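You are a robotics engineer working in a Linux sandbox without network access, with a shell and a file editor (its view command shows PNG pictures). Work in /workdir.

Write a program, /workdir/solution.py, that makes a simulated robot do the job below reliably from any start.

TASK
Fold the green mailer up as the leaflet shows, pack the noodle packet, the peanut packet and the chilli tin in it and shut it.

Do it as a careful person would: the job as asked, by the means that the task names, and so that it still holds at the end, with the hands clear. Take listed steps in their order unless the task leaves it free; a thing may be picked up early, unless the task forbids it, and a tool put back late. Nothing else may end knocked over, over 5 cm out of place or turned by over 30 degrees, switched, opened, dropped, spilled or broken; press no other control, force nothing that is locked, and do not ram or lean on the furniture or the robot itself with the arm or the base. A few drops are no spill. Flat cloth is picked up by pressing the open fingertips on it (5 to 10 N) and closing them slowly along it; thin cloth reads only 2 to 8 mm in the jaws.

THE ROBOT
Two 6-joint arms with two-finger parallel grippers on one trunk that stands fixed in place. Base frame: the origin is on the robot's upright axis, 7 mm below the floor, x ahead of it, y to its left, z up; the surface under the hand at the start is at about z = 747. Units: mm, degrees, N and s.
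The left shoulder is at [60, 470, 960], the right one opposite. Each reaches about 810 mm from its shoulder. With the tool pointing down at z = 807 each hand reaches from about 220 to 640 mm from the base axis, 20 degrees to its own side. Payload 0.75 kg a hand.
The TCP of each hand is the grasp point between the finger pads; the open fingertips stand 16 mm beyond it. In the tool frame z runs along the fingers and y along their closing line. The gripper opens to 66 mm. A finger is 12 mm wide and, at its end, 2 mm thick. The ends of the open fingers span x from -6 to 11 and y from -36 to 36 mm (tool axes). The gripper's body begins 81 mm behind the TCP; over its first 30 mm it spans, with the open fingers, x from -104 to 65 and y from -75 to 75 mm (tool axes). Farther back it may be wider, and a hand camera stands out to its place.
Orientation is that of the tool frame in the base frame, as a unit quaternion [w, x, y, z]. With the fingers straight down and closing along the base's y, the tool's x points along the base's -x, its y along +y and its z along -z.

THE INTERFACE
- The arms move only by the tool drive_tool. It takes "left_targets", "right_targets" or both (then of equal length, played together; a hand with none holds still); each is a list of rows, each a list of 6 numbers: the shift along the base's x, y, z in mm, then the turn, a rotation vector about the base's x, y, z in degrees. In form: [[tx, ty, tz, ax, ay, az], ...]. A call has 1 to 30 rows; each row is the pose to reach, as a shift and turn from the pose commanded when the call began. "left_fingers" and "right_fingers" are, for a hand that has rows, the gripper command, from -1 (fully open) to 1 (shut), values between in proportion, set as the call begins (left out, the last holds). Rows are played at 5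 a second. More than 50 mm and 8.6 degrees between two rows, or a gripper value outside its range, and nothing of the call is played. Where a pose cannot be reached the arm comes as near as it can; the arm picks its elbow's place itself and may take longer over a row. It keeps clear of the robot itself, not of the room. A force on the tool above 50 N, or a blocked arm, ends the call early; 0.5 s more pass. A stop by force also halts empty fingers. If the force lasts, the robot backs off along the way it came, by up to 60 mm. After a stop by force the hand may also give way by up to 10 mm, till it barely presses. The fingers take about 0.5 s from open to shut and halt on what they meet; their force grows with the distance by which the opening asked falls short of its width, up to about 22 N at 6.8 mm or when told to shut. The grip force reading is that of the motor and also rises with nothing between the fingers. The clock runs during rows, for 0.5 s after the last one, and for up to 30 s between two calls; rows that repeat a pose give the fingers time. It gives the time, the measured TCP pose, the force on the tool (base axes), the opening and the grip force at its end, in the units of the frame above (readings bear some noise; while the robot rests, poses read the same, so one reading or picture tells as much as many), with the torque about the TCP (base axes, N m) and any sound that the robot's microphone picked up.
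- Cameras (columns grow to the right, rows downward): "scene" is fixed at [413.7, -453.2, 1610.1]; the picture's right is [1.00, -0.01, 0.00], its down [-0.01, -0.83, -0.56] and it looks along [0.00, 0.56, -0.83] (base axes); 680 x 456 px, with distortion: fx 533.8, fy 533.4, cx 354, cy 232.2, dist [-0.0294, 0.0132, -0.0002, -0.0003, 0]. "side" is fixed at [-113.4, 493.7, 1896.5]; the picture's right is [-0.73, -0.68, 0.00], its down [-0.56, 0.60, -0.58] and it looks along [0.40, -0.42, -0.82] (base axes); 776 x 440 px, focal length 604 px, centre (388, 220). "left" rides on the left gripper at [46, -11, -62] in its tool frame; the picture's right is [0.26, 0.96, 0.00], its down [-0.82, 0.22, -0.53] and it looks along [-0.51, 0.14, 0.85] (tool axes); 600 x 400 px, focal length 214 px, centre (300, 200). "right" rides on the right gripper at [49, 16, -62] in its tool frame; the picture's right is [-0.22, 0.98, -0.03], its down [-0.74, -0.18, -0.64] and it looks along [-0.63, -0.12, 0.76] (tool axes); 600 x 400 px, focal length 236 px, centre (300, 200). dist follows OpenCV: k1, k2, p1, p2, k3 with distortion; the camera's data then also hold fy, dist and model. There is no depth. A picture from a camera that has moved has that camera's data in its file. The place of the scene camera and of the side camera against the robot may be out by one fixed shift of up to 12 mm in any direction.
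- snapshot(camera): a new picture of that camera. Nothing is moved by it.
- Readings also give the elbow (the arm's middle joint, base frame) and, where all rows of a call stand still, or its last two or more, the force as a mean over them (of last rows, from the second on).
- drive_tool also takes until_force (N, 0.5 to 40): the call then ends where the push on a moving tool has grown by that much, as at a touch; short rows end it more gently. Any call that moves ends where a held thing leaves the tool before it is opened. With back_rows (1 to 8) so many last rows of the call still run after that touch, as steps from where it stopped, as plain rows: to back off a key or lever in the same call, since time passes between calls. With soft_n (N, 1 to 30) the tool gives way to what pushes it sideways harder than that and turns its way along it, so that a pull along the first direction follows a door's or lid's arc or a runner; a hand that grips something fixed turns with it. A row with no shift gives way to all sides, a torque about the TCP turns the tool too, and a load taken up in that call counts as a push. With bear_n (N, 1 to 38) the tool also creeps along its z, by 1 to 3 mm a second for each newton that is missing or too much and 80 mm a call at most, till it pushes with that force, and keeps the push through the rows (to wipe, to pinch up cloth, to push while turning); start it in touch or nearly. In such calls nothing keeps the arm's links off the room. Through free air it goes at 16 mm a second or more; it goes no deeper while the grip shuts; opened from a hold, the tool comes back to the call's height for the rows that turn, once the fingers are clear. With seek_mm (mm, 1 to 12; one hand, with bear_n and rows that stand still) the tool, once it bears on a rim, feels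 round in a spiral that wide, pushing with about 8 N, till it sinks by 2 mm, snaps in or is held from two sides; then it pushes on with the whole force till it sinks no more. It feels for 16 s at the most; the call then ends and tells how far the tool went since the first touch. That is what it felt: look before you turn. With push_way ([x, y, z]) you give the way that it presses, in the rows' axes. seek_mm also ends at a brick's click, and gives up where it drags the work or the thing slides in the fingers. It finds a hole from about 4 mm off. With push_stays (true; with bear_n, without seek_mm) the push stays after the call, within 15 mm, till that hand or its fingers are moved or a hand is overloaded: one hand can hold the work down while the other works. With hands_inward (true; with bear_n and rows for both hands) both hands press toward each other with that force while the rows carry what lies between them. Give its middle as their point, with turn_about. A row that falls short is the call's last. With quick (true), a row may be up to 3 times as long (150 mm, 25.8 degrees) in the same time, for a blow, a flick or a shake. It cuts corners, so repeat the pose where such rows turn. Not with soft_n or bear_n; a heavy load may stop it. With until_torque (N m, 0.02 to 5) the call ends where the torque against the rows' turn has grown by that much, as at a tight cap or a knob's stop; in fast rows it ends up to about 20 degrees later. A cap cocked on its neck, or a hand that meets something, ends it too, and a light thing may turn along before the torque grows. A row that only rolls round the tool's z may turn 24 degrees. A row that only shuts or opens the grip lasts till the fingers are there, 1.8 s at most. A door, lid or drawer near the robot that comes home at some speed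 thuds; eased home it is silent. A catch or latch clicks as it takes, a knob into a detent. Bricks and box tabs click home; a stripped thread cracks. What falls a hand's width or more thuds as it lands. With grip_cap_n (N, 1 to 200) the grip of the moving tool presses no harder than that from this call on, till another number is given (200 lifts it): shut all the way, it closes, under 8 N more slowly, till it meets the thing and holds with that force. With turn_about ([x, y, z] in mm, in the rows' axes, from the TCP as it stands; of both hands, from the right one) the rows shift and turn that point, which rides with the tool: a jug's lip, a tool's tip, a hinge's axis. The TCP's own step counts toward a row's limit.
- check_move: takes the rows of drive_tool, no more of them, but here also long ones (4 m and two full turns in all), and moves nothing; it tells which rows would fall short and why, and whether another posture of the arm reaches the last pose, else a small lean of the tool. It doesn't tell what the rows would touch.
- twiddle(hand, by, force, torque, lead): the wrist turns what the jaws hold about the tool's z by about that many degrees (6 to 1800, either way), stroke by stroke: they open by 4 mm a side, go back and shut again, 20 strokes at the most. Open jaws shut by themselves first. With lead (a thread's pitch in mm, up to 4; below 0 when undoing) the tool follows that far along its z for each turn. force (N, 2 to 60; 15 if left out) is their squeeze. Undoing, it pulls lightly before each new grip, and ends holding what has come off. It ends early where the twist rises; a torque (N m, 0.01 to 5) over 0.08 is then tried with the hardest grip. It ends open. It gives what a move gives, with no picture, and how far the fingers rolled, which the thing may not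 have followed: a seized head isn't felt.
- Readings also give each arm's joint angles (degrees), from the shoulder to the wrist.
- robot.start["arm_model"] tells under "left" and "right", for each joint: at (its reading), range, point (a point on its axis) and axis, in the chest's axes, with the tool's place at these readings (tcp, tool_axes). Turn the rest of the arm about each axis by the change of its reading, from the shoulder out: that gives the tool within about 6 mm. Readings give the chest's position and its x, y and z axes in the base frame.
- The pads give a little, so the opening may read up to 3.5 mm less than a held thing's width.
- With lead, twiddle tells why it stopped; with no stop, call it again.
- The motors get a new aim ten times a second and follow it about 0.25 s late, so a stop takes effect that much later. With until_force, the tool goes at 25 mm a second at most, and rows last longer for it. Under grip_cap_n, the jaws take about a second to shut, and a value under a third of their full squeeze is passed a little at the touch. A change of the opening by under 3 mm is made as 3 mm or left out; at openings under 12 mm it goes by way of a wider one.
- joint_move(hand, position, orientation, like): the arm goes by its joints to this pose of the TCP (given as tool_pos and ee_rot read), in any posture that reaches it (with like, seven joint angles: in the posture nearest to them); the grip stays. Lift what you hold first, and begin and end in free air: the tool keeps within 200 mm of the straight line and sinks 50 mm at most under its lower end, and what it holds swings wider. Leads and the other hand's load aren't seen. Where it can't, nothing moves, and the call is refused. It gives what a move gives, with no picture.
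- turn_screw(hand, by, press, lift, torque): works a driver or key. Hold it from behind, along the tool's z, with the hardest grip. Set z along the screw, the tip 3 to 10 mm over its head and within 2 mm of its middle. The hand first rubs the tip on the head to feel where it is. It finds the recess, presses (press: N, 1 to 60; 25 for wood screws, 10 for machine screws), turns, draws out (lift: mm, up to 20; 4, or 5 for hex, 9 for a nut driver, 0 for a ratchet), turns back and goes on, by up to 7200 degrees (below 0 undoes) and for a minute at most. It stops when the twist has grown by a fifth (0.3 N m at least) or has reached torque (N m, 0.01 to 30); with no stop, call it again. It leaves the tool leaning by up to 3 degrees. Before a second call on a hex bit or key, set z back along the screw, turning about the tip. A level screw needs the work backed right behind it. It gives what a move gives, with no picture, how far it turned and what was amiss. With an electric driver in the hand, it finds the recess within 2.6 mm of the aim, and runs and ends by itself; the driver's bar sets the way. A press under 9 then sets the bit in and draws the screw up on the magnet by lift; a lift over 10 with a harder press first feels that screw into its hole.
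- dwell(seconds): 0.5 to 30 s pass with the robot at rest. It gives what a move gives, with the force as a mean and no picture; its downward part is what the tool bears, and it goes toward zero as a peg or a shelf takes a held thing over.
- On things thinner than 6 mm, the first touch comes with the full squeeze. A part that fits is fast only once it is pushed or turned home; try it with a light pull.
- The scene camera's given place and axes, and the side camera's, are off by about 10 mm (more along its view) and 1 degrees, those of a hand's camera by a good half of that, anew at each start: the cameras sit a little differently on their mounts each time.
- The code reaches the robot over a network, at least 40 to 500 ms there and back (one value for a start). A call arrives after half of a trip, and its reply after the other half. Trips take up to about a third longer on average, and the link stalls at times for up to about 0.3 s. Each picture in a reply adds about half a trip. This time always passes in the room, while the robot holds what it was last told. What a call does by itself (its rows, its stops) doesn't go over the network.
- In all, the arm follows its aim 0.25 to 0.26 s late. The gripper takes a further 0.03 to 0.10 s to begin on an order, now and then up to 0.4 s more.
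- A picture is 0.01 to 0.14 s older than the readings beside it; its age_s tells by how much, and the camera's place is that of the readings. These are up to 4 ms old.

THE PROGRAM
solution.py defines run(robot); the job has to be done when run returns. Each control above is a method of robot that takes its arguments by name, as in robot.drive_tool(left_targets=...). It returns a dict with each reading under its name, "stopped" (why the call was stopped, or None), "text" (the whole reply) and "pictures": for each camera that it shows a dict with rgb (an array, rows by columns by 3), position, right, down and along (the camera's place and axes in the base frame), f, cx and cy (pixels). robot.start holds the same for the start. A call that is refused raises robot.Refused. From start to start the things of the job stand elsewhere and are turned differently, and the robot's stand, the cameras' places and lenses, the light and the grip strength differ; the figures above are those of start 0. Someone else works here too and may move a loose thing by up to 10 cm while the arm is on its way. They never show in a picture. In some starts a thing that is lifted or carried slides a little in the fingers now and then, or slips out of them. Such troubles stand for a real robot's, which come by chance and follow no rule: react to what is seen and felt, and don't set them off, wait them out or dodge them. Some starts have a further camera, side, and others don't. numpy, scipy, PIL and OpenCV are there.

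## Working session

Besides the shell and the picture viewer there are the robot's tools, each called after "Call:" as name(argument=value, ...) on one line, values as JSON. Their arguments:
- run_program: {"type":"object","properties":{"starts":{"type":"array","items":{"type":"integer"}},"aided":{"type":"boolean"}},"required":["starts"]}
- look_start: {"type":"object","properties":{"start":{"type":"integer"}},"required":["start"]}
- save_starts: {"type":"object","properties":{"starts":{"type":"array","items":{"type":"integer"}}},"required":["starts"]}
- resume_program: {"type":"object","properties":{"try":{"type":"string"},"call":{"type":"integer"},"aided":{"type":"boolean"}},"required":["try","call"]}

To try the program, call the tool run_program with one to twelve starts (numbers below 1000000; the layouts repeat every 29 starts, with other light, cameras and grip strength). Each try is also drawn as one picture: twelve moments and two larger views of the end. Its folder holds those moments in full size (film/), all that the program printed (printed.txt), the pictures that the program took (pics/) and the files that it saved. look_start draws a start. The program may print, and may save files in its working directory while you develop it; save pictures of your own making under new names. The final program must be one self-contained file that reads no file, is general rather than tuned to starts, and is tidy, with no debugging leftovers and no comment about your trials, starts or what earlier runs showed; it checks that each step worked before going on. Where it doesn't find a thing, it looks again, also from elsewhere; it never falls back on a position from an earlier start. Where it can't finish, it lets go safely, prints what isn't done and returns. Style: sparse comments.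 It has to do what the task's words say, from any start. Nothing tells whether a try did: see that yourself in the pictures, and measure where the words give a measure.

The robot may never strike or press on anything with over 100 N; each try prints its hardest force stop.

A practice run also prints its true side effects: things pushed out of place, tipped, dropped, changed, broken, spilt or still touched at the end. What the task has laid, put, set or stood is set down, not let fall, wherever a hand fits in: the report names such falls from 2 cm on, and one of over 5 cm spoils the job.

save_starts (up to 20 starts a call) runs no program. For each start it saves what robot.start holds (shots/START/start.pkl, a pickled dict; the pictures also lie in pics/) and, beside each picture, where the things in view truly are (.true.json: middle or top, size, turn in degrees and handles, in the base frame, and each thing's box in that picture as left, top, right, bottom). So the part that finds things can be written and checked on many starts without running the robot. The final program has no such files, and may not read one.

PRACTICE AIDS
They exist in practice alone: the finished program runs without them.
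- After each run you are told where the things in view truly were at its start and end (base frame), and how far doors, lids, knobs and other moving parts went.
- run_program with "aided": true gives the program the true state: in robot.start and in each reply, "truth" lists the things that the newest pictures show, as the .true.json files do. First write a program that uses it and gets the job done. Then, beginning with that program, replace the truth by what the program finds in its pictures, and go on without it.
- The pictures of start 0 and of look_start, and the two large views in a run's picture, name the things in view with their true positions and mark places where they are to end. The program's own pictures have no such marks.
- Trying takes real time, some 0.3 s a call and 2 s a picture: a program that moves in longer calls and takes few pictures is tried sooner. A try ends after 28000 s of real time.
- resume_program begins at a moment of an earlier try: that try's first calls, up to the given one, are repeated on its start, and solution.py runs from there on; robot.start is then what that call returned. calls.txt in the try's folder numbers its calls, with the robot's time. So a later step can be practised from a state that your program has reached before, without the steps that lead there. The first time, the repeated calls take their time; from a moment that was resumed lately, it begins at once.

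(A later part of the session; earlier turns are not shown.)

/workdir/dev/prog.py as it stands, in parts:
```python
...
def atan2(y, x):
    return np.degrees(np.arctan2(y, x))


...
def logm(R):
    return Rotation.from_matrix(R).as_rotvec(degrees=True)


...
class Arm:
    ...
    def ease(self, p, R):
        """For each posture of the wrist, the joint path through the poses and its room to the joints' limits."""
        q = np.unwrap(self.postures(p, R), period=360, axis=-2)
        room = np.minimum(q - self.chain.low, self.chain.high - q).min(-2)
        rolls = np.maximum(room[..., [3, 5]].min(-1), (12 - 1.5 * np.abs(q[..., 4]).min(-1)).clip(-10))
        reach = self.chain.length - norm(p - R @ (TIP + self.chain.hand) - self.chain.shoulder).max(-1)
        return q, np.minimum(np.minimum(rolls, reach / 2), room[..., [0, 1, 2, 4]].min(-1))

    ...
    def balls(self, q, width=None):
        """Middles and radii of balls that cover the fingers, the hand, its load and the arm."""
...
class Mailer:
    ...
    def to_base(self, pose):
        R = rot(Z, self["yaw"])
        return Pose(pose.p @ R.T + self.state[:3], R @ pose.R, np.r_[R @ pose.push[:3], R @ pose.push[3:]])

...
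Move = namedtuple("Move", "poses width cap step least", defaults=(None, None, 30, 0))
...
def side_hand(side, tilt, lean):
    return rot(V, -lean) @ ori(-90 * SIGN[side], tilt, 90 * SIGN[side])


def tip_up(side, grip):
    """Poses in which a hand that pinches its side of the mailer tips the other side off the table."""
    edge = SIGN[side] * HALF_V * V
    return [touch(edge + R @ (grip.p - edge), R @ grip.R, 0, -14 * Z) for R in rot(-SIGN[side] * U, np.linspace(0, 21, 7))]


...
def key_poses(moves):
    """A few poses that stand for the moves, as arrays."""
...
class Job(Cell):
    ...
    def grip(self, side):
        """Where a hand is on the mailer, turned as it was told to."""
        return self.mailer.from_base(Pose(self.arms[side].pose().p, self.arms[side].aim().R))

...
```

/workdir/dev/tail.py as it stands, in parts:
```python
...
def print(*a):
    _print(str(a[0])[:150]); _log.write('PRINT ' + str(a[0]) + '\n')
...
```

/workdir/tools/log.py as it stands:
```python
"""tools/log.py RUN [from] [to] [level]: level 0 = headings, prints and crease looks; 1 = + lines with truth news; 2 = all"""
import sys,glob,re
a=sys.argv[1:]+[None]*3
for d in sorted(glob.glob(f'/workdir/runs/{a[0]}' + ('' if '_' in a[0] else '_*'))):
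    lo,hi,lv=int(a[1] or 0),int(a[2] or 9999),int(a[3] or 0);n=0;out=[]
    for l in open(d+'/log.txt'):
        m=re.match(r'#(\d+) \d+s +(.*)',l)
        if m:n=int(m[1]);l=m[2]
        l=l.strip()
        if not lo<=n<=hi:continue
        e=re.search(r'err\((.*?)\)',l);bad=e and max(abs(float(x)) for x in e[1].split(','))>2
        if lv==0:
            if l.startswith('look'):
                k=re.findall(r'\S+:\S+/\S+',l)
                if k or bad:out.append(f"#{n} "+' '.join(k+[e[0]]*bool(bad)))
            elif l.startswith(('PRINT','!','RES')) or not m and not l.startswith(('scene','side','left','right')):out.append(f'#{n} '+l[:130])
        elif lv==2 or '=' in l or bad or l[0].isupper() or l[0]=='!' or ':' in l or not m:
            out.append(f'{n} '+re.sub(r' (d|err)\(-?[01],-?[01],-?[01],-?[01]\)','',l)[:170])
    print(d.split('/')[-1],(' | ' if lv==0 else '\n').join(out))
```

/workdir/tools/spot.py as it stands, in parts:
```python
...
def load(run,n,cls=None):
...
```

```bash
cd /workdir && cat src/2_model.py; cat tools/dry.py; wc -l src/*; cat src/7* 2>/dev/null || cat dev/tail.py
```

```text
# ---------------------------------------------------------------- the mailer and the room

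CARD = 3.2
HALF_U, HALF_V, WALL, LID = 56.5, 93.3, 63.0, 109.2
PLATFORM_X, PLATFORM_Z = 183, 839
LEAFLET_LEAN = 28
TABLE, BOARD, THICK, CLUTTER = 741, 8.5, 17.5, 30
Panel = namedtuple("Panel", "parent pivot way outline")


def dieline():
    """Each panel with a point on its crease, the way it lies from there and its outline on the flat blank."""
    def across(half):
        return half + [(u, -v) for u, v in half[::-1]]

    panels = {
        "base": (None, 0, U, across([(-56.5, 93.3), (56.5, 93.3)])),
        "front": ("base", 56.5, -U, across([(-56.5, 90.5), (-119.4, 90.5), (-119.4, 11), (-111.6, 8), (-108.6, 2)])),
        "back": ("base", 56.5, U, across([(56.5, 90.5), (119.5, 90.5)])),
        "lid": ("back", 119.5, U, across([(119.5, 83), (229.7, 83)])),
        "tuck": ("lid", 228.7, U, across([(228.7, 77.4), (266, 77.4), (276.5, 74.2), (283, 67.7), (286.3, 58)])),
    }
    ear = [(59.5, 90), (58, 138), (61, 142.1), (101.3, 142.4), (115.9, 117), (117.4, 90)]
    wing = [(122, 82), (124, 93), (132.2, 106.8), (146.6, 121.3), (168.3, 136.1), (203.8, 136.1), (223, 82)]
    for side, s in SIGN.items():
        for name, parent, crease, outline in (
                ("outer", "base", 93.3, [(-58, 93.3), (-58, 157), (58, 157), (58, 93.3)]),
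                ("top", side + " outer", 156.3, [(-53.6, 156.3), (-53.6, 163.2), (53.6, 163.2), (53.6, 156.3)]),
                ("inner", side + " top", 163.2, [(-53.6, 163.2), (-50.7, 224.6), (50.7, 224.6), (53.6, 163.2)]),
                ("front ear", "front", 90, [(-u, v) for u, v in ear]),
                ("back ear", "back", 90, ear),
                ("wing", "lid", 82, wing)):
            panels[f"{side} {name}"] = (parent, crease, s * V, [(u, s * v) for u, v in outline])
    return {name: Panel(parent, crease * way, way, np.c_[outline, np.zeros(len(outline))])
            for name, (parent, crease, way, outline) in panels.items()}


PANELS = dieline()
STATE = ["x", "y", "z", "yaw"] + list(PANELS)[1:]


def lineage(name):
    return [name] + lineage(PANELS[name].parent) if name else STATE[:4]


def edge_samples():
    """Points along the panels' edges: the panel's number, the place, the edge's direction and its outward normal."""
    rows = []
    for i, panel in enumerate(PANELS.values()):
        ends = np.roll(panel.outline, -1, 0)
        up = unit(np.cross(panel.outline, ends).sum(0))
        for a, b in zip(panel.outline, ends):
            n = max(1, int(norm(b - a) / 5))
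            rows += [np.r_[i, a + (b - a) * (k + 0.5) / n, unit(b - a), np.cross(unit(b - a), up)] for k in range(n)]
    rows = np.array(rows)
    return rows[:, 0].astype(int), rows[:, 1:4], rows[:, 4:7], rows[:, 7:]


def face_samples():
    rows = []
    for i, panel in enumerate(PANELS.values()):
        outline = panel.outline[:, :2].astype(np.float32)
        grid = product(*(np.arange(a + 5, b, 10.0) for a, b in zip(outline.min(0), outline.max(0))))
        rows += [(i, u, v, 0) for u, v in grid if cv2.pointPolygonTest(outline, (float(u), float(v)), False) > 0]
    rows = np.array(rows)
    return np.r_[rows[:, 0].astype(int), EDGE_PANEL[::2]], np.r_[rows[:, 1:], EDGE_POINT[::2]]


EDGE_PANEL, EDGE_POINT, EDGE_ALONG, EDGE_OUT = edge_samples()
FACE_PANEL, FACE_POINT = face_samples()
MOVED_BY = np.array([[key in lineage(name) for key in STATE] for name in PANELS])


def twist(axis, point):
    """The motion of one degree about a line."""
    return np.radians(np.concatenate([axis, np.cross(point, axis)], -1))


def slide(way):
    return np.concatenate([0 * way, way], -1)


class Mailer:
    """Where the mailer is and how far each crease is folded."""

    def __init__(self, state):
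        self.state = np.r_[state, np.zeros(len(STATE) - len(state))]

    def __getitem__(self, key):
        return self.state[STATE.index(key)]

    def __setitem__(self, key, value):
        self.state[STATE.index(key)] = value

    def fold(self, side, angles):
        for name, angle in angles.items():
            self[f"{side} {name}"] = angle

    def local(self):
        return Mailer(np.r_[0, 0, 0, 0, self.state[4:]])

    def to_base(self, pose):
        R = rot(Z, self["yaw"])
        return Pose(pose.p @ R.T + self.state[:3], R @ pose.R, np.r_[R @ pose.push[:3], R @ pose.push[3:]])

    def from_base(self, pose):
        R = rot(Z, -self["yaw"])
        return Pose(R @ (pose.p - self.state[:3]), R @ pose.R, np.r_[R @ pose.push[:3], R @ pose.push[3:]])

    def holds(self, points):
        return (np.abs((points - self.state[:3]) @ rot(Z, self["yaw"])) < [HALF_U, HALF_V, WALL]).all(-1)

    def frames(self):
        """For each panel the turn and shift that take the flat blank to the base frame."""
        frames = {"base": (rot(Z, self["yaw"]), self.state[:3])}
        for name, angle in zip(STATE[4:], self.state[4:]):
            parent, pivot, way, _ = PANELS[name]
            R, t = frames[parent]
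            folded = R @ rot((way[1], -way[0], 0), angle)
            frames[name] = (folded, t + (R - folded) @ pivot)
        return [np.array(part) for part in zip(*frames.values())]

    def twists(self):
        """How each entry of the state moves the panels that hang on it."""
        R, t = self.frames()
        pivots, ways = (np.array([panel[k] for panel in PANELS.values()]) for k in (1, 2))
        creases = twist(turned(R, np.cross(ways, Z)), turned(R, pivots) + t)
        return np.vstack([slide(np.eye(3)), twist(Z, self.state[:3]), creases[1:]])

    def cloud(self):
        R, t = self.frames()
        return turned(R[FACE_PANEL], FACE_POINT) + t[FACE_PANEL]


class Block(namedtuple("Block", "middle R half")):
    def distance(self, points):
        out = np.abs((points - self.middle) @ self.R) - self.half
        return norm(np.maximum(out, 0)) + np.minimum(out.max(-1), 0)


PLATFORM = Block(np.array([PLATFORM_X - 300, 0, PLATFORM_Z - 30]), np.eye(3), np.array([300, 700, 30]))
MAST = Block(np.array([-100, 0, 1300]), np.eye(3), np.array([190, 150, 500]))
SPACE = Block(np.array([330, 0, 900]), np.eye(3), np.array([530, 680, 550]))
"""kinematic dry run of the whole job on saved starts"""
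import os;os.environ['OMP_NUM_THREADS']=os.environ['OPENBLAS_NUM_THREADS']='1'
import sys,pickle,time,traceback;sys.path[:0]=['/workdir/tools','/workdir/dev']
import prog
from prog import *
np.set_printoptions(precision=0,suppress=True,linewidth=200)
class Mock:
    class Refused(Exception):pass
    def __init__(s,st):s.start=st
def why(s,tasks,lim=9):
    o=[]
    for i,(h,mv) in enumerate(tasks):
        a=s.arms[h];q,room=a.ease(*s.mailer.to_base(key_poses(mv))[:2]);q=q[room.argmax()];m,r=a.balls(q,mv[0].width)
        if room.max()<lim:
            L=np.minimum(q-a.chain.low,a.chain.high-q).min(0);o.append(f"{i}:{'j%d'%L.argmin() if L.min()<=room.max()+6 else 'far'}{room.max():.0f}")
        for k,b in s.blocks.items():
            g=(b.distance(m)-r).min()
            if g<lim:o.append(f'{i}:{k[:4]}{g:.0f}')
    for k in('leaflet','board'):
        g=s.blocks[k].distance(s.mailer.cloud()).min()
        if g<lim:o.append(f'card:{k[:4]}{g:.0f}')
    return ' '.join(o)
class Dry(Job):
    t=0;hops=0
    def swing(s,side,q,push=np.zeros(6)):
        a=s.arms[side];s.t+=1.2+np.abs(q-a.q).max()/100;s.hops+=1;a.q=q;a.rest()
    def play(s,paths,widths=None,cap=None):
        s.t+=len(s.rows(paths))*.2+.8;s.clicks+=2
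        for h,p in paths.items():
            a=s.arms[h];a.note(a.commands(p)[-1]);a.q=a.q_aim
        for h,w in (widths or {}).items():s.arms[h].width=58 if cap and cap<5 else 42 if cap==5 else max(w,9*(h=='right' or s.mailer.from_base(s.arms[h].pose()).p[2]<60))
    def look(s,*k):s.looks=getattr(s,'looks',0)+1;return []
    def calibrate(s):
        s.first_sight(list(s.first.values()));s.park('left');s.park('right')
        s.seek(GOODS,GOODS);s.survey()
    def nudge(s,place):
        b=s.mailer.state[:4].copy();r=super().nudge(place);m=s.mailer.state
        s.k+=1 if r else .1;m[:4]+=s.rng.normal(size=4)*[1,1,0,.4]*(1.5+.08*apart(m[:4],b))*r;return r
    def carry(s,place,h):s.k+=10*len(h);super().carry(place,h)
    def make_room(s,*t,**k):
        b=s.mailer.state[:4].copy();s.k=0;super().make_room(*t,**k);m=s.mailer.state;w=why(s,t,5)
        s.out.append((f"{s.k:g}>{m[0]:.0f},{m[1]:.0f},{m[3]:.0f}" if (b!=m[:4]).any() or s.k else '-')+(f'({w})' if w else ''))
    def view(s,name):return None
    def spot(s,view,good,*a):
        t=s.tr[{'c':'tin','p':'peanut','n':'noodle'}[good.name[0]]];s.blocks[good.name]=Block(np.r_[t['centre'][:2],s.mailer['z']+BOARD+THICK/2-1.6],rot(Z,t['yaw']*(good is not TIN)),np.r_[t['size'][:2],THICK]/2)
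    def best_grasp(s,good,b):
        g=super().best_grasp(good,b);a=s.arms['left'];q,room=a.ease(np.array([g.p,g.p+75*Z]),np.array([g.R]*2));gap=s.gauge('left')(q[0],2*b.half[1]+14)[1].min((0,1))[1:]
        s.out.append(f"[{good.name[0]} l{np.degrees(np.arcsin(BERTHS[good.name].R[2,0])-np.arcsin(g.R[2,0])):.0f} t{np.degrees(g.R[2,1]):.0f}"+(f" r{room.max():.0f}" if room.max()<6 else '')+(f" {(['arm','card']+list(s.blocks))[gap.argmin()][:4]}{gap.min():.0f}" if gap.min()<2 else '')+']');return g
def one(n):
    j=Dry(Mock(pickle.load(open(f'/workdir/shots/{n}/start.pkl','rb'))));j.tr=pickle.load(open('/workdir/shots/goods.pkl','rb'))[n][3];j.out=[];t0=time.time();prog.print=lambda *a:j.out.append('<'+str(a[0])[:70]+'>')
    try:
        for name,f in j.steps()[:int(os.environ.get("UPTO",99))]:f();j.out.append('/')
    except Stuck as e:j.out.append(f'STUCK {name}: {e}')
    return f"{n} "+' '.join(j.out)+f" | {j.t:.0f}s {j.hops}h cpu{time.time()-t0:.0f}"
if __name__=='__main__':
    from multiprocessing import Pool
    N=[int(a) for a in sys.argv[1:]] or range(29)
    for r in Pool(2).imap(one,N):print(re.sub(r'\[. l-?\d t-?\d\] |(?<= )- ','',r)[:600],flush=True)
  342 src/1_arms.py
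  143 src/2_model.py
  319 src/3_sight.py
  353 src/4_moves.py
  263 src/5_cell.py
  507 src/6_job.py
 1927 total
import glob as _glob, pickle as _pickle, time as _time, traceback as _tb, sys as _sys
np.set_printoptions(precision=0, suppress=True, linewidth=200)
_NAMES = {'front wall': 'front', 'back wall': 'back', 'lid': 'lid', 'tuck flap': 'tuck'}
for _a in SIGN:
    for _k, _v in {'outer wall': 'outer', 'wall top': 'top', 'inner wall': 'inner', 'front ear': 'front ear', 'back ear': 'back ear', 'lid wing': 'wing'}.items():
        _NAMES[_a + ' ' + _k] = _a + ' ' + _v
_short = lambda k: k.replace('left ', 'L').replace('right ', 'R').replace('front ear', 'fe').replace('back ear', 'be')
_i = lambda v: ','.join('%.0f' % x for x in np.ravel(v)).replace('-0,', '0,')
_log = open('log.txt', 'w', buffering=1)
_print = print
def print(*a):
    _print(str(a[0])[:150]); _log.write('PRINT ' + str(a[0]) + '\n')
def _pack(o):
    if isinstance(o, Block): return ('Block', tuple(o))
    if isinstance(o, Pose): return ('Pose', tuple(o))
    if isinstance(o, Mailer): return ('Mailer', o.state.copy())
    if isinstance(o, dict): return ('dict', {k: _pack(v) for k, v in o.items()})
    return ('', _pickle.loads(_pickle.dumps(o)))
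def _unpack(t):
    k, v = t
    return Block(*v) if k == 'Block' else Pose(*v) if k == 'Pose' else Mailer(v) if k == 'Mailer' else {a: _unpack(b) for a, b in v.items()} if k == 'dict' else v
class Dev(Job):
    n0 = 0; t = 0; M = None; bias = np.zeros(4)
    def __init__(s, robot):
        s.A = {}; s.shown = {}; s.things = {}; s.saved = []
        super().__init__(robot); s.truth(robot.start)
    def n(s): return s.robot._n - 1 + s.n0
    def truth(s, r):
        s.t = r.get('time_s', s.t)
        for t in r.get('truth') or []:
            if t['name'] == 'green mailer': s.M = np.r_[t['centre'], (t['yaw'] + 270) % 360 - 180, t['tilt']]
            elif t['name'][13:] in _NAMES and 'now' in t: s.A[_NAMES[t['name'][13:]]] = t['now']
            elif 'mailer' not in t['name']: s.things[t['name'][:6]] = np.r_[t['centre'], t.get('yaw', 0), t.get('tilt', 0)]
    def news(s):
        o = ''
        for k, v in [('M', s.M), *s.A.items(), *[t for t in s.things.items() if len(t[0]) < 7 and (s.M is None or norm(t[1][:2] - s.M[:2]) > 60 or len(s.arms['left'].carried))]]:
            if v is not None and np.abs(v - s.shown.get(k, 0)).max() >= 2: s.shown[k] = v; o += f' {_short(k)}={_i(v)}'
        return o
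    def say(s, text):
        _log.write(f'#{s.n()} {s.t:.0f}s {text}{s.news()}\n')
        if s.mailer and text[0] not in '!?':
            with open('spots.pkl', 'ab') as f: _pickle.dump((s.n(), s.dump()), f)
    def peek(s):
        for c in s.cameras: s.view(c)
        s.say('PEEK ' + ' '.join(f'{_short(k)}:{s.A[k]:.0f}' for k in ('front', 'back', 'left top', 'right top') if k in s.A))
    def take(s, r):
        s.truth(r); super().take(r)
        if r.get('heard') or r.get('stopped'): s.say(f"! {r.get('heard') or ''} {r.get('stopped') or ''}")
        odd = [l for l in r['text'].split('\n') if not re.match(r'(left_|right_|time_s|chest|truth|heard|stops so far|\w+ joints allow|$)', l)]
        if odd and not r.get('stopped'): s.say('? ' + ' / '.join(odd)[:400])
        return r
    def snapshot(s, name):
        r = s.robot.snapshot(camera=name); s.truth(r); v = r['pictures'][name]
        if globals().get('KEEP', 1):
            d = dict(r['pictures'][name]); d['rgb'] = cv2.imencode('.png', np.asarray(d['rgb'], np.uint8))[1]
            with open('views.pkl', 'ab') as f:
                _pickle.dump(dict(n=s.n(), name=name, data=d, q={h: a.q for h, a in s.arms.items()}, w={h: a.width for h, a in s.arms.items()}, fix={k: c.fix.copy() for k, c in s.cameras.items()}, cast=s.cameras[name].cast,
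                                  state=s.mailer and s.mailer.state.copy(), M=s.M, A=dict(s.A), things=dict(s.things)), f)
        return v
    def hand(s, h):
        a = s.arms[h]; p = s.mailer.from_base(a.pose()).p; R = rot(Z, -s.mailer['yaw'])
        return f"{h[0]}({_i(p)}) e({_i(p - s.mailer.from_base(a.aim()).p)}) L({_i(R @ a.load())}) w{a.width:.0f}" + (f" F{a.felt:.0f}" if a.felt > 30 else "")
    def res(s, k=""):
        s.view("scene"); s.say(f"RES {k} " + " ".join("%.1f" % s.A.get(n, 0) for n in ("front", "back", "left outer", "left top", "left inner")))
    def play(s, *a, **k):
        if _sys.exc_info()[0] is s.robot.Refused: s.n0 -= 1; s.say('! refused')
        return super().play(*a, **k)
    def act(s, side, move):
        try: return super().act(side, move)
        finally: s.say('  ' + s.hand(side))
    def travel(s, side, goal, *a, **k):
        n = s.n(); super().travel(side, goal, *a, **k); s.say(f'  go{s.n() - n} ' + s.hand(side))
    def look(s, *c, **k):
        b = s.mailer.state[:4].copy(); r = super().look(*c, **k); m = s.mailer.state[:4]
        s.say(f"look ({_i(m)}) d({_i(m - b)})" + (f" err({_i(m - s.M[:4] - s.bias)})" if s.M is not None else '') + ''.join(f" {_short(k)}:{s.mailer[k]:.0f}/{s.A.get(k, np.nan):.0f}" for k in c + tuple(k for k in ('front', 'back') if k not in c and abs(s.mailer[k] - s.A.get(k, np.nan)) > 2.5))); return r
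    def crease(s, fold, *a, **k): s.say(f'CREASE {fold.name}'); return super().crease(fold, *a, **k)
    def best_place(s, *a, **k):
        r = super().best_place(*a, **k); r is None or s.say(f'PLACE ({_i(r)})'); return r
    def spot(s, view, good, *a):
        global find_good
        f = find_good; got = []; find_good = lambda *k: got.append(f(*k)) or got[0]
        try: super().spot(view, good, *a)
        finally: find_good = f
        b, score = got[0]; t = s.things.get(good.name[:6])
        s.say(f"spot {good.name[:6]} ({_i(b.middle)}) {score:.2f}" + ('' if t is None else f" err({_i(b.middle - t[:3] - s.bias[:3])},{(atan2(b.R[1, 0], b.R[0, 0]) - t[3] + 90) % 180 - 90:.0f})"))
    def calibrate(s):
        super().calibrate()
        if s.M is not None: s.bias = s.mailer.state[:4] - s.M[:4]
        s.say('CAL bias ' + ' '.join('%.1f' % x for x in s.bias) + ''.join(f"\n   {k} " + ' '.join('%.1f' % x for x in c.fix[0 if c.arm else 6:]) for k, c in s.cameras.items()))
    def dump(s):
        own = {k: _pack(v) for k, v in s.__dict__.items() if k not in ('robot', 'arms', 'cameras', 'saved', 'n0', 'first')}
        return own, {h: {k: _pack(v) for k, v in a.__dict__.items() if k not in ('chain', 'offset')} for h, a in s.arms.items()}, {k: {a: _pack(b) for a, b in c.__dict__.items() if a != 'arm'} for k, c in s.cameras.items()}
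    def load(s, d):
        s.__dict__.update({k: _unpack(v) for k, v in d[0].items()})
        for h, a in s.arms.items(): a.__dict__.update({k: _unpack(v) for k, v in d[1][h].items()})
        for k, c in s.cameras.items():
            c.fix[:] = d[2][k]['fix'][1]; c.__dict__.update({a: _unpack(b) for a, b in d[2][k].items() if a != 'fix'})
        for v in s.first.values(): v.place()
def run(robot):
    t0 = _time.time(); marks = {}; first = 0; resume = globals().get('RESUME')
    if resume:
        start, marks = _pickle.load(open(_glob.glob(f'/workdir/runs/{resume[0]}{"" if "_" in resume[0] else "_*"}/marks.pkl')[0], 'rb'))
        now, robot.start, first = robot.start, start, resume[1]
    job = Dev(robot)
    if resume:
        if len(resume) > 2:
            with open(_glob.glob(f'/workdir/runs/{resume[0]}{"" if "_" in resume[0] else "_*"}/spots.pkl')[0], 'rb') as f:
                while f.peek(1):
                    spot = _pickle.load(f)
                    if spot[0] == resume[2]: marks[first] = spot
        job.load(marks[first][1]); job.n0 = marks[first][0] - job.n()
        if not isinstance(job.table, tuple): job.table = (np.array([-900, 900]), np.full(2, job.table[:, 0].min() - 5))
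        if 'push' not in job.__dict__ and job.holder: job.push = job.arms[job.holder].push
        marks = {k: v for k, v in marks.items() if k <= first}
    try:
        for i, (name, step) in list(enumerate(job.steps()))[first:globals().get('LAST', 99) + 1]:
            marks[i] = job.n(), job.dump(); _pickle.dump((robot.start, marks), open('marks.pkl', 'wb'))
            job.say(f'STEP {i} {name}'); globals().get('TRY', lambda j: step())(job)
            if 'TRY' in globals(): break
        marks[i + 1] = job.n(), job.dump(); _pickle.dump((robot.start, marks), open('marks.pkl', 'wb'))
    except Stuck as e: print(f'STUCK step {i}: {e}')
    except Exception: _log.write(_tb.format_exc()); _print(_tb.format_exc()[-500:])
    if 'LAST' not in globals() and 'TRY' not in globals():
        try: job.clear_hands()
        except Exception: _log.write(_tb.format_exc())
    print(f"marks {' '.join(f'{k}:{v[0]}' for k, v in marks.items())} sim {job.t:.0f} real {_time.time() - t0:.0f}")
```

```bash
cd /workdir && python3 tools/log.py 140_start13 480 540 2 | cut -c1-200; python3 tools/log.py 140_start5 0 999 0 | cut -c1-3500; cat tools/spot.py
```

```text
140_start13 480 r(9,-89,3) e(0,0,0) L(-1,-1,0) w2
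481 r(-20,-115,84) e(0,2,1) L(2,1,0) w28
483 look (369,-121,746,1) err(2,1,0,-0) back:86/83
483 STEP 5 locking the right side
483 PLACE (369,-121,746,1)
485 go2 r(0,-254,110) e(0,0,0) L(-4,-2,3) w28 back=87
486 r(0,-249,36) e(0,0,-0) L(1,0,-1) w0
487 l(-3,100,27) e(0,0,-0) L(1,-1,-16) w8 M=369,-114,776,2,19
488 r(-1,-207,34) e(-1,0,0) L(2,1,1) w0
489 l(-3,90,28) e(0,0,-0) L(1,-1,-16) w8 M=370,-120,745,2,0 Router=17 Rtop=8 Rinner=7 Ltop=82
490 l(-3,90,28) e(0,0,-0) L(2,-3,-16) w8
494 look (370,-122,746,1) err(2,0,0,-1) Router:22/16
495 r(4,-160,84) e(1,-1,-0) L(1,1,0) w30 Router=55
496 r(8,-99,84) e(2,-2,-0) L(1,3,-5) w66 Router=90 Rtop=11 Rinner=10
497 r(11,-74,54) e(5,-5,2) L(4,8,-7) w66 Rtop=60 Rinner=13
498 r(10,-71,46) e(3,-1,3) L(4,5,-9) w63 Rtop=80
499 r(10,-73,41) e(4,-1,3) L(-4,-2,0) w54 Rtop=98 Rinner=9
500 !  stopped in row 5 (right hand): the held thing left the tool; the commanded pose is now the measured one Rinner=27
501 r(8,-78,31) e(4,-3,1) L(-10,-6,1) w41 Rinner=35
502 r(3,-82,25) e(1,-2,-2) L(-25,-22,18) w31 Rfe=90 Rbe=90 Rinner=54
503 r(2,-84,24) e(2,0,0) L(-8,-5,0) w23 Rinner=62
504 r(1,-84,25) e(4,7,5) L(-5,-4,1) w22
505 r(-1,-85,31) e(2,5,2) L(-5,-5,7) w20 M=369,-120,748,1,2 Rtop=91 Rinner=73 Linner=95 Ltop=85
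506 r(0,-86,24) e(3,5,4) L(-8,-7,3) w23 M=369,-120,745,1,0
507 r(-2,-87,30) e(1,4,1) L(-7,-6,6) w17 M=368,-121,749,1,2 Rtop=81 Rinner=87
508 r(-2,-89,22) e(1,2,2) L(-6,-5,1) w24 M=368,-121,745,1,0 Rtop=83 Rinner=84
509 r(-2,-90,29) e(1,0,0) L(-1,0,2) w10 M=368,-121,749,1,2 Rtop=70 Rinner=108 Linner=92 Ltop=89
510 ! click, click  M=367,-121,745,0,0 Rtop=80 Rinner=100
510 r(-3,-93,21) e(0,-2,-6) L(-9,-6,-5) w9
511 r(-3,-93,21) e(0,0,0) L(0,0,-1) w9
512 r(-2,-93,21) e(0,0,0) L(-2,-1,2) w26
514 look (367,-123,746,-0) d(-3,-1,0,-1) err(2,0,-1,-1)
515 r(-3,-91,25) e(0,0,-2) L(-1,-1,-3) w26
516 r(-3,-91,25) e(0,0,-2) L(-4,-3,2) w8
517 r(-3,-91,25) e(0,0,-0) L(-5,-4,-10) w8
518 l(-4,90,28) e(0,-1,2) L(-1,1,-1) w9
519 l(-30,117,107) e(-1,0,-3) L(1,-1,-1) w28
521 look (367,-123,746,-0) err(2,0,0,-0)
521 STEP 6 packing the goods
521 PLACE (399,-67,746,-32)
522 ? right hand out of reach, approached as far as the arm can: row 10 (row 10: the arm would meet the other arm; short by 4.0 mm and 2.0 degrees) M=394,-68,746,-28,0
522 PRINT STUCK step 6: row 10 (row 10: the arm would meet the other arm; short by 4.0 mm and 2.0 degrees)
523 l(-30,119,103) e(0,1,-3) L(1,-1,-1) w28
524 ? left hand out of reach, approached as far as the arm can: row 1 (row 1: the arm would meet the other arm; short by 18.0 mm and 1.0 degrees)
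524 l(-30,119,108) e(0,0,0) L(0,0,0) w28
525 go1 l(-29,562,215) e(0,-1,0) L(1,0,-0) w28 back=89
526 r(-19,-24,24) e(0,0,0) L(0,-1,1) w8
527 r(-40,-38,100) e(-1,1,-6) L(-2,-2,5) w28 Rinner=98
529 go2 r(-26,-317,215) e(0,0,0) L(0,0,0) w28
529 PRINT marks 0:0 1:49 2:158 3:226 4:373 5:483 6:521 sim 877 real 1576
140_start5 #47 err(-3,-3,-5,-0) | #80 Rwing:3/3 | #91 Rwing:25/25 | #120 back:43/43 | #154 back:80/80 | #182 front:85/84 | #191 Rbe:78/75 | #199 Rfe:74/74 | #209 Rbe:93/92 | #219 Rfe:96/93 | #230 front:84/81 | #238 PRINT folding the left back ear: the right hand does not reach [ 394. -315.  753.] | #244 Lbe:-6/-7 | #250 front:83/80 | #256 front:83/80 | #262 front:83/80 | #268 front:82/79 | #274 front:82/79 | #284 Lbe:72/76 front:83/79 | #290 front:82/79 | #304 Lfe:70/73 | #325 Lbe:90/92 | #331 front:82/79 | #370 !  stopped in row 9 (right hand): the force on the tool passed its limit at 50 N (the readings are from after the stop); the comma | #370 PRINT folding the left front ear: stopped in row 9 (right hand): the force on the tool passed its limit at 50 N (the readings are  | #377 Lfe:69/88 | #386 !  stopped in row 12 (right hand): the force on the tool passed its limit at 50 N (the readings are from after the stop); the comm | #386 PRINT folding the left front ear: stopped in row 12 (right hand): the force on the tool passed its limit at 50 N (the readings are | #393 Lfe:67/93 | #396 !  stopped in row 11 (right hand): the force on the tool passed its limit at 50 N (the readings are from after the stop); the comm | #396 PRINT folding the left front ear: stopped in row 11 (right hand): the force on the tool passed its limit at 50 N (the readings are | #403 Lfe:66/97 | #411 Lfe:89/100 | #441 PRINT locking the left side: the right hand does not reach [ 345. -308.  753.]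 | #454 Louter:-0/0 Ltop:0/0 Linner:0/-0 | #468 PRINT locking the left side: the right hand does not reach [ 349. -304.  755.] | #481 Louter:-0/0 Ltop:2/0 Linner:-1/-0 | #495 PRINT locking the left side: the right hand does not reach [ 354. -306.  755.] | #508 Louter:-0/0 Ltop:0/0 Linner:0/-0 | #522 PRINT locking the left side: the right hand does not reach [ 357. -306.  755.] | #535 Louter:0/0 Ltop:0/0 Linner:0/-0 | #535 PRINT STUCK step 4: the left side does not lock | #536 PRINT marks 0:0 1:49 2:154 3:182 4:411 sim 750 real 1416
"""load(RUN, n) -> Dev-like Job at that spot (offline)"""
import sys,glob,pickle;sys.path[:0]=['/workdir/dev']
import prog
from prog import *
np.set_printoptions(precision=1,suppress=True,linewidth=200)
class Mock:
    class Refused(Exception):pass
    def __init__(s,st):s.start=st
def _unpack(t):
    k, v = t
    return Block(*v) if k == 'Block' else Pose(*v) if k == 'Pose' else Mailer(v) if k == 'Mailer' else {a: _unpack(b) for a, b in v.items()} if k == 'dict' else v
def load(run,n,cls=None):
    d=glob.glob(f'/workdir/runs/{run}'+('' if '_' in run else '_*'))[0]
    st,marks=pickle.load(open(d+'/marks.pkl','rb'));sp=None
    with open(d+'/spots.pkl','rb') as f:
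        while f.peek(1):
            x=pickle.load(f)
            if x[0]<=n:sp=x
    s=(cls or Job)(Mock(st));d=sp[1]
    s.__dict__.update({k: _unpack(v) for k, v in d[0].items()})
    for h, a in s.arms.items(): a.__dict__.update({k: _unpack(v) for k, v in d[1][h].items()})
    for k, c in s.cameras.items():
        c.fix[:] = d[2][k]['fix'][1]; c.__dict__.update({a: _unpack(b) for a, b in d[2][k].items() if a != 'fix'})
    for v in s.first.values(): v.place()
    return s
```

```bash
cd /workdir && cat > /tmp/a.py <<'E'
import sys;sys.path[:0]=['/workdir/tools']
from spot import *
j=load('140_start13',523)
j2=load('140_start13',521)
a,b=j.arms['right'],j2.arms['left']
m,r=a.balls(a.q);m2,r2=b.balls(b.q)
G=cdist(m,m2)-r[:,None]-r2;print(G.min(),np.unravel_index(G.argmin(),G.shape),G.shape)
j=load('140_start5',220)
for k,b in j.blocks.items():print(k,b.middle,b.half,atan2(b.R[1,0],b.R[0,0]))
print(j.mailer.state[:4])
E
python3 /tmp/a.py; cat tools/layouts.py; python3 tools/log.py 140_start5 219 445 2 | grep -E "PLACE|CREASE|PRINT|look" | cut -c1-90 | awk 'NR<70'
```

```text
-20.653603423177216 (np.int64(35), np.int64(25)) (47, 47)
platform [-117    0  809] [300 700  30] 0.0
mast [-100    0 1300] [190 150 500] 0.0
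leaflet [ 780.7 -315.7  851.7] [ 60 205 155] -12.0
board [470.   64.  747.4] [164.   74.    8.5] -16.5
chilli tin [570.   60.  764.7] [23.6 23.6  8.8] 0.0
peanut packet [462.   90.  764.7] [32.  21.7  8.8] 36.0
noodle packet [352.   72.  764.7] [46.1 20.7  8.8] 123.00000000000001
[ 378.2 -234.7  749.     3.9]
import sys,json,glob,pickle; sys.path.insert(0,'/workdir/dev')
from vis import *
def layout(n):
    T={}
    for f in glob.glob(f'/workdir/shots/{n}/pics/*.true.json'):
        d=json.load(open(f))
        for t in (d if isinstance(d,list) else [v for v in d.values() if isinstance(v,list)][0]):T[t['name']]=t
    return T
if __name__=='__main__':
    import geo
    ims=[];k=.24
    for n in range(29):
        T=layout(n);im=np.full((200,260,3),255,np.uint8)
        px=lambda p:np.round(np.c_[130-np.array(p)[...,1].ravel()*k,198-np.array(p)[...,0].ravel()*k]).astype(np.int32)
        cv2.rectangle(im,(0,int(198-183*k)),(258,200),(150,150,150),-1)
        if 'green mailer' in T:
            M=T['green mailer'];R=rot(np.eye(3)[2],M['yaw']+90)[:2,:2]
            for _,_,_,p in PANELS.values():cv2.polylines(im,[px(np.array(p)@R.T+M['centre'][:2])],True,(0,140,0))
        for nm,col in(('small goods board',(0,120,200)),('noodle packet',(0,0,0)),('peanut packet',(0,100,255)),('chilli tin',(0,0,255))):
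            if nm in T:
                t=T[nm];R=rot(np.eye(3)[2],t['yaw'])[:2,:2];cv2.polylines(im,[px((np.array([[1,1],[1,-1],[-1,-1],[-1,1]])*t['size'][:2]/2)@R.T+t['centre'][:2])],True,col)
        for y in(470,-470):
            for r in(606,745):cv2.circle(im,tuple(map(int,px([60,y])[0])),int(r*k),(255,170,170))
        cv2.putText(im,str(n),(3,14),0,.5,(0,0,0));cv2.rectangle(im,(0,0),(259,199),(0,0,0));ims.append(im)
    geo.sheet(ims,'/workdir/view/a.png',6)
    print(layout(0).keys(),layout(0)['noodle packet'])
140_start5 219 look (378,-235,749,4) Rfe:96/93
219 CREASE left back ear
230 look (379,-235,749,4) front:84/81
230 PLACE (349,-234,749,26)
238 look (360,-222,749,17) d(11,12,0,-9)
238 PRINT folding the left back ear: the right hand does not reach [ 394. -315.  753.]
244 look (361,-222,749,17) Lbe:-6/-7
244 PLACE (342,-242,749,24)
250 look (347,-238,749,18) d(5,4,0,-6) front:83/80
256 look (346,-241,749,21) d(4,2,0,-3) front:83/80
262 look (346,-242,749,22) d(4,1,0,-2) front:83/80
268 look (346,-241,749,22) d(4,1,0,-2) front:82/79
274 look (343,-241,749,23) d(1,2,0,-1) front:82/79
284 look (342,-241,749,23) err(-1,-2,0,1) Lbe:72/76 front:83/79
284 CREASE left front ear
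284 PLACE (388,-234,749,4)
290 look (359,-237,749,21) d(-29,-4,0,17) front:82/79
296 look (389,-235,749,3) d(2,-1,0,-1)
304 look (389,-235,749,3) Lfe:70/73
304 CREASE left back ear
304 PLACE (383,-233,749,35)
310 look (402,-223,749,21) d(20,10,0,-14)
316 look (383,-228,749,34) d(0,4,0,-1)
325 look (383,-229,749,34) Lbe:90/92
325 CREASE left front ear
325 PLACE (412,-223,749,19)
331 look (393,-229,749,30) d(-20,-6,0,12) front:82/79
337 look (412,-226,749,21) d(-1,-3,0,2)
343 look (417,-223,749,17) d(5,0,0,-2)
349 look (415,-221,749,17) d(3,2,0,-2)
355 look (415,-221,749,16) d(3,2,0,-2)
361 look (414,-220,749,17) d(1,3,0,-2) err(0,-2,0,-0)
367 look (413,-220,749,18) d(0,3,0,-1) err(0,-2,0,1)
370 PRINT folding the left front ear: stopped in row 9 (right hand): the force on the tool
377 look (414,-220,749,18) Lfe:69/88
377 PLACE (389,-230,749,11)
383 look (394,-229,749,9) d(4,1,0,-2)
386 PRINT folding the left front ear: stopped in row 12 (right hand): the force on the too
393 look (395,-230,749,9) d(2,-1,0,-0) Lfe:67/93
396 PRINT folding the left front ear: stopped in row 11 (right hand): the force on the too
403 look (397,-230,749,8) Lfe:66/97
411 look (397,-230,749,9) Lfe:89/100
416 look (397,-228,749,9) err(0,-2,0,0)
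420 look (397,-228,749,9) err(0,-2,0,0)
427 look (399,-231,749,9) d(2,-3,0,-0)
427 PLACE (331,-212,749,-20)
427 PLACE (328,-214,749,6)
433 look (343,-211,749,-2) d(16,3,0,-9)
439 look (327,-214,749,7)
441 PRINT locking the left side: the right hand does not reach [ 345. -308.  753.]
```

```bash
cd /workdir && python3 tools/layouts.py >/dev/null
```

```text
(no output)
```

View /workdir/view/a.png

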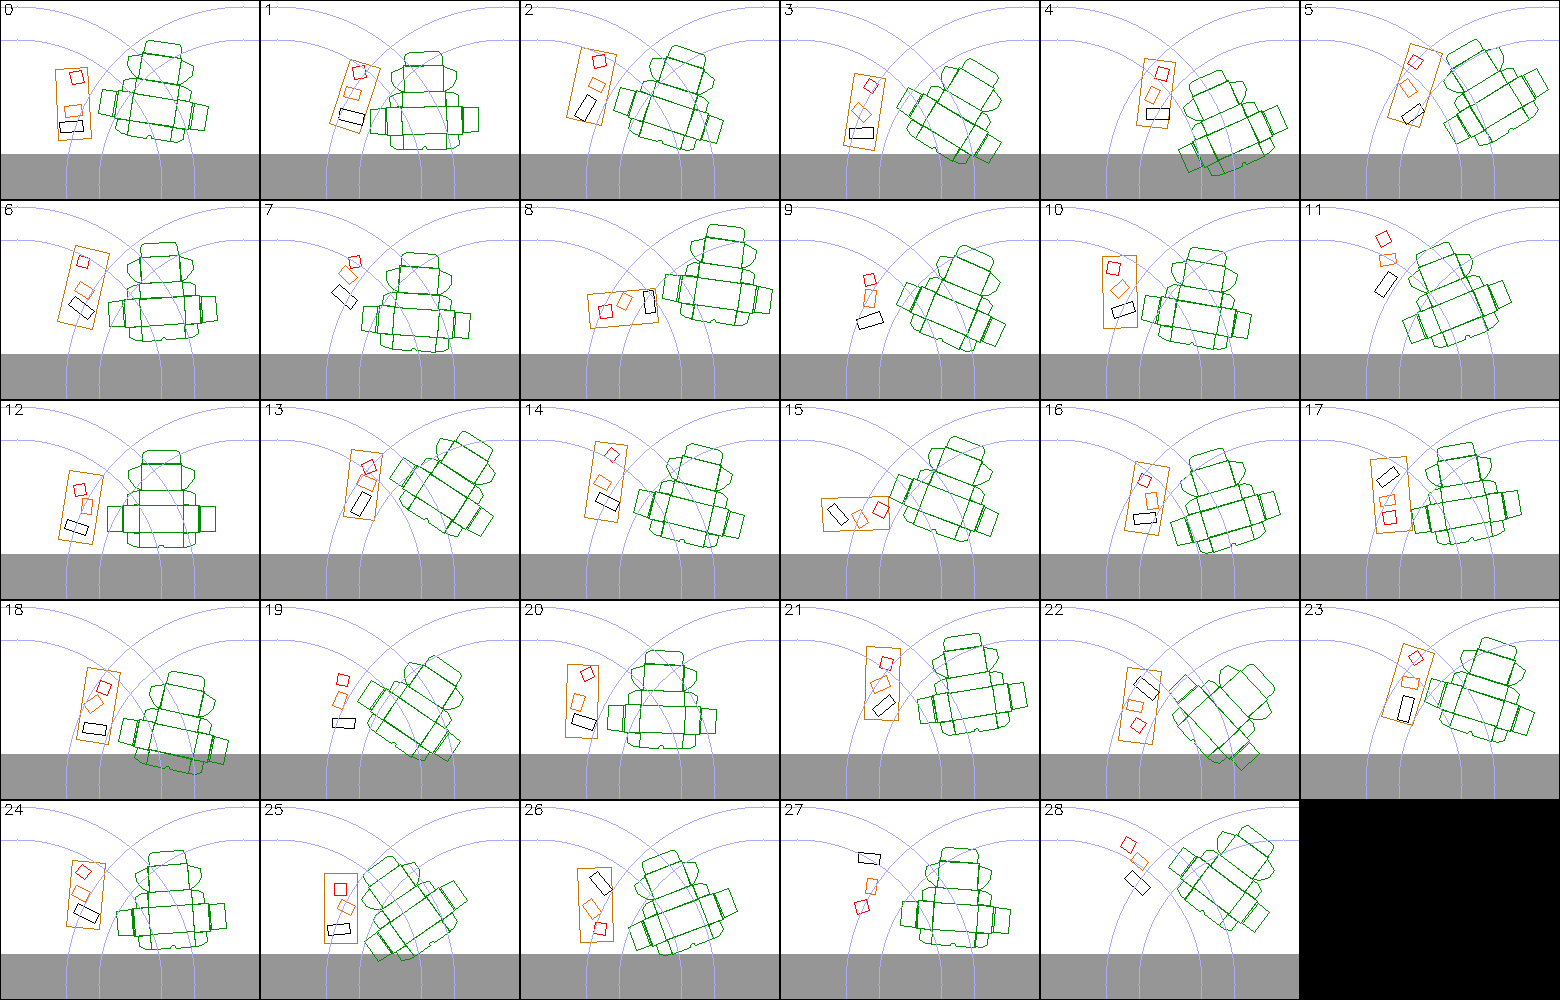

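```bash
cd /workdir && cat > /tmp/a.py <<'E'
import sys;sys.path[:0]=['/workdir/tools']
from spot import *
np.set_printoptions(precision=0)
for n in (230,238,284,296,316,367,411,427,439,466,493):
    j=load('140_start5',n);a=j.arms['right'];g=j.grip('right')
    P=j.mailer.to_base(key_poses([Move(tip_up('right',g))]))
    q,room=a.ease(*P[:2])
    print(n,j.mailer.state[[0,1,3]],a.q,'twist',logm(g.R@side_hand('right',-2,28).T),'tip',q[0,0,3:],q[0,-1,3:],q[1,0,3:],q[1,-1,3:],room)
E
python3 /tmp/a.py;  python3 tools/log.py 140_start5 440 470 2 | cut -c1-120
```

```text
230 [ 379. -235.    4.] [ 33.  20. 137. -94.  14. 120.] twist [-0.  0. -0.] tip [-93.  14. 119.] [-213.   15.  235.] [ 87. -16. -61.] [-33. -18.  55.] [-1. 35.]
238 [ 360. -222.   17.] [  28.   19.  138. -142.    5.  144.] twist [-1.  1.  9.] tip [-141.    4.  143.] [-248.   22.  245.] [ 39.  -7. -37.] [-68. -25.  65.] [ 5. 39.]
284 [ 342. -241.   23.] [  25.   18.  141. -172.    6.  161.] twist [-4.  1. 12.] tip [-172.    5.  161.] [-260.   24.  243.] [  8.  -7. -19.] [-80. -26.  63.] [ 5. 37.]
296 [ 389. -235.    3.] [ 34.  22. 133. -76.  19. 105.] twist [-4.  1. -3.] tip [-75.  19. 104.] [-202.    8.  228.] [105. -21. -76.] [-22. -10.  48.] [ 5. 38.]
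316 [ 383. -228.   34.] [ 21.  24. 128. -94.  -8.  70.] twist [-4. -0. 12.] tip [  83.    6. -108.] [ 74.  30. -99.] [-97.  -8.  72.] [-106.  -32.   81.] [41. 41.]
367 [ 413. -220.   18.] [ 27.  25. 127. -86.   5.  84.] twist [-4. -0.  8.] tip [-81.   5.  80.] [ 95.  17. -98.] [  99.   -7. -100.] [ 275.  -20. -278.] [44.  1.]
411 [ 397. -230.    9.] [  29.   22.  134. -103.   10.  111.] twist [-4. -1.  9.] tip [-103.    9.  111.] [-232.   17.  237.] [ 77. -12. -69.] [-52. -19.  57.] [-2. 41.]
427 [ 399. -231.    9.] [ 29.  22. 132. -90.  10. 109.] twist [-0.  0.  0.] tip [-89.  10. 107.] [-237.   14.  252.] [ 91. -13. -73.] [-57. -17.  72.] [ 3. 42.]
439 [ 327. -214.    7.] [  38.   17.  145. -118.   13.  139.] twist [-0.  0.  9.] tip [-117.   13.  138.] [-210.   24.  223.] [ 63. -15. -42.] [-30. -27.  43.] [-7. 28.]
466 [ 331. -215.    8.] [  41.   18.  143. -101.   16.  131.] twist [-0.  0. -0.] tip [-100.   16.  130.] [-203.   19.  227.] [ 80. -18. -50.] [-23. -21.  47.] [-7. 29.]
493 [ 334. -218.    8.] [  40.   18.  142. -101.   15.  130.] twist [-0.  0. -0.] tip [-100.   15.  130.] [-206.   18.  228.] [ 80. -17. -50.] [-26. -21.  48.] [-6. 30.]
140_start5 440 go1 l(2,254,111) e(2,0,1) L(0,-1,-2) w48
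441 l(0,249,37) e(0,0,0) L(-5,10,7) w0
441 r(7,-94,4) e(0,0,-0) L(-8,-4,-15) w2
441 PRINT locking the left side: the right hand does not reach [ 345. -308.  753.]
442 l(-5,283,78) e(3,1,2) L(2,-6,-4) w66
443 r(7,-94,4) e(0,0,0) L(-10,-5,-15) w2 F32
444 l(-5,285,79) e(1,1,1) L(8,-18,-11) w66
445 l(-6,284,105) e(-1,0,1) L(4,-7,-10) w66
446 go1 l(86,649,211) e(0,1,-0) L(-2,0,2) w66
447 r(10,-93,6) e(2,1,2) L(-10,-5,8) w2
448 r(-18,-124,87) e(1,1,0) L(-11,-3,-1) w28 back=81
449 go1 r(-14,-225,211) e(-1,0,-0) L(1,0,0) w28
450 go1 l(-109,176,220) e(-1,0,-1) L(0,1,-1) w66
454 look (329,-214,749,7) Louter:-0/0 Ltop:0/0 Linner:0/-0
456 go2 r(8,-91,84) e(-1,-1,-1) L(-1,0,-0) w28
459 look (329,-214,749,7)
460 r(6,-92,8) e(-3,-2,-1) L(14,6,-12) w36
461 r(9,-90,5) e(0,0,-0) L(-13,-6,5) w2 M=332,-214,749,8,0 Rbe=92 back=84 Rfe=92
462 r(8,-90,5) e(0,0,-0) L(3,1,-21) w2
463 r(8,-90,4) e(0,0,-0) L(-11,-5,-15) w2
466 look (331,-215,749,8) d(3,-1,0,0)
466 PLACE (328,-209,749,-18)
467 go1 l(1,253,110) e(1,-1,0) L(-1,1,1) w66
468 l(-1,248,37) e(-1,-1,1) L(0,1,2) w0
468 r(5,-88,4) e(0,0,-0) L(-12,-5,-14) w2
468 PRINT locking the left side: the right hand does not reach [ 349. -304.  755.]
469 l(-10,280,75) e(-1,-1,-1) L(-7,16,10) w66
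470 r(6,-88,4) e(0,0,-0) L(-9,-4,-16) w2
```

```bash
cd /workdir && python3 tools/log.py 140_start5 361 412 2 | cut -c1-130; python3 tools/log.py 140_start5 274 304 2 | cut -c1-130
```

```text
140_start5 361 look (414,-220,749,17) d(1,3,0,-2) err(0,-2,0,-0)
363 r(6,-87,5) e(-1,0,-1) L(-15,-1,-9) w2
364 r(6,-87,4) e(0,0,-0) L(-29,-3,-7) w2
367 look (413,-220,749,18) d(0,3,0,-1) err(0,-2,0,1)
368 go1 l(-58,150,47) e(0,0,2) L(1,-8,-6) w48
369 l(-56,75,49) e(2,1,4) L(2,-17,-7) w40 front=73 Lfe=121
370 !  stopped in row 9 (right hand): the force on the tool passed its limit at 50 N (the readings are from after the stop); the c
370 l(-62,74,47) e(0,0,0) L(0,0,0) w4
370 PRINT folding the left front ear: stopped in row 9 (right hand): the force on the tool passed its limit at 50 N (the readings 
371 l(-64,117,66) e(0,1,-5) L(-1,7,4) w66 Lfe=88
372 r(7,-89,5) e(0,0,-0) L(-21,-2,-4) w2
373 r(7,-89,5) e(0,0,-0) L(-10,-1,-17) w2
374 go1 l(-112,235,224) e(-1,-1,0) L(1,-16,-3) w66
377 look (414,-220,749,18) Lfe:69/88
377 PLACE (389,-230,749,11)
379 r(7,-91,5) e(-1,-1,-1) L(4,1,-18) w2 M=394,-227,749,9,0 Rbe=89 Rfe=88
380 r(7,-91,4) e(0,0,-0) L(-6,-1,-16) w2
383 look (394,-229,749,9) d(4,1,0,-2)
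384 go1 l(-59,150,48) e(0,0,2) L(0,-1,1) w66
385 l(-57,75,49) e(1,1,4) L(2,-8,-4) w40 front=76 Lfe=124
386 !  stopped in row 12 (right hand): the force on the tool passed its limit at 50 N (the readings are from after the stop); the 
386 l(-55,73,48) e(0,0,0) L(0,0,0) w5
386 PRINT folding the left front ear: stopped in row 12 (right hand): the force on the tool passed its limit at 50 N (the readings
387 l(-58,116,67) e(-2,0,-5) L(-1,5,3) w66 front=84 Lfe=94
388 r(6,-92,5) e(0,0,-1) L(-3,-1,-16) w2
389 r(7,-93,5) e(0,0,-0) L(1,1,-26) w2
390 go1 l(-159,262,284) e(0,0,1) L(0,2,2) w66
393 look (395,-230,749,9) d(2,-1,0,-0) Lfe:67/93
394 go1 l(-55,150,47) e(0,0,2) L(-2,5,2) w66
395 l(-53,75,48) e(2,1,2) L(0,-1,0) w40 front=78 Lfe=123
396 !  stopped in row 11 (right hand): the force on the tool passed its limit at 50 N (the readings are from after the stop); the 
396 l(-56,73,47) e(0,0,0) L(0,0,0) w5
396 PRINT folding the left front ear: stopped in row 11 (right hand): the force on the tool passed its limit at 50 N (the readings
397 l(-56,118,66) e(0,2,-4) L(2,-8,-2) w66 M=398,-228,749,9,0 front=84 Lfe=97
398 r(7,-92,5) e(0,-1,-1) L(-12,-3,-6) w2
399 r(7,-92,4) e(0,0,-0) L(4,1,-27) w2
400 go1 l(-134,272,277) e(0,-1,0) L(-4,19,0) w66
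403 look (397,-230,749,8) Lfe:66/97
404 go1 l(-54,149,48) e(0,-1,3) L(3,-9,-6) w66
405 l(-54,74,48) e(1,0,3) L(1,-4,-4) w40 front=78 Lfe=124
406 l(-56,73,47) e(0,-1,2) L(2,-7,-1) w5 front=87 Lfe=172
407 l(-51,148,45) e(1,-2,-0) L(-5,15,9) w48 front=81 Lfe=100
408 go1 l(-150,209,262) e(0,0,-1) L(0,-3,2) w48
411 look (397,-230,749,9) Lfe:89/100
411 STEP 4 locking the left side
412 r(6,-91,5) e(0,0,1) L(11,3,-8) w2
140_start5 274 look (343,-241,749,23) d(1,2,0,-1) front:82/79
276 go2 l(93,165,24) e(0,0,2) L(-3,19,7) w66
277 l(80,124,15) e(1,2,2) L(0,1,-4) w0 Lbe=1
279 l(23,64,15) e(-4,0,2) L(0,3,0) w0 Lbe=135
280 l(35,163,24) e(1,-2,-2) L(1,-11,-2) w0 Lbe=76
281 go1 l(-58,236,286) e(-1,0,0) L(-1,-7,-1) w0
284 look (342,-241,749,23) err(-1,-2,0,1) Lbe:72/76 front:83/79
284 CREASE left front ear
284 PLACE (388,-234,749,4)
286 r(4,-89,5) e(0,0,-0) L(-2,-1,-15) w3 M=361,-236,749,22,0 Rfe=90
287 r(4,-89,5) e(0,0,-0) L(-4,-1,-20) w3
290 look (359,-237,749,21) d(-29,-4,0,17) front:82/79
292 r(5,-92,5) e(-1,1,-1) L(-6,-2,-15) w2 M=390,-233,749,3,0 Rbe=90 Rfe=93
293 r(5,-92,5) e(0,0,-0) L(-9,-3,-21) w2 F31
296 look (389,-235,749,3) d(2,-1,0,-1)
297 go1 l(-100,117,81) e(0,0,2) L(1,-4,-7) w0
298 l(-90,115,12) e(-4,-2,3) L(1,-2,2) w0 Lfe=-1
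299 l(-25,66,18) e(4,2,3) L(-1,0,-3) w0 Lfe=133
300 l(-33,165,26) e(2,0,-1) L(0,0,3) w0 Lfe=73
301 go1 l(-168,284,310) e(1,-1,1) L(0,-1,5) w0
304 look (389,-235,749,3) Lfe:70/73
304 CREASE left back ear
304 PLACE (383,-233,749,35)
```

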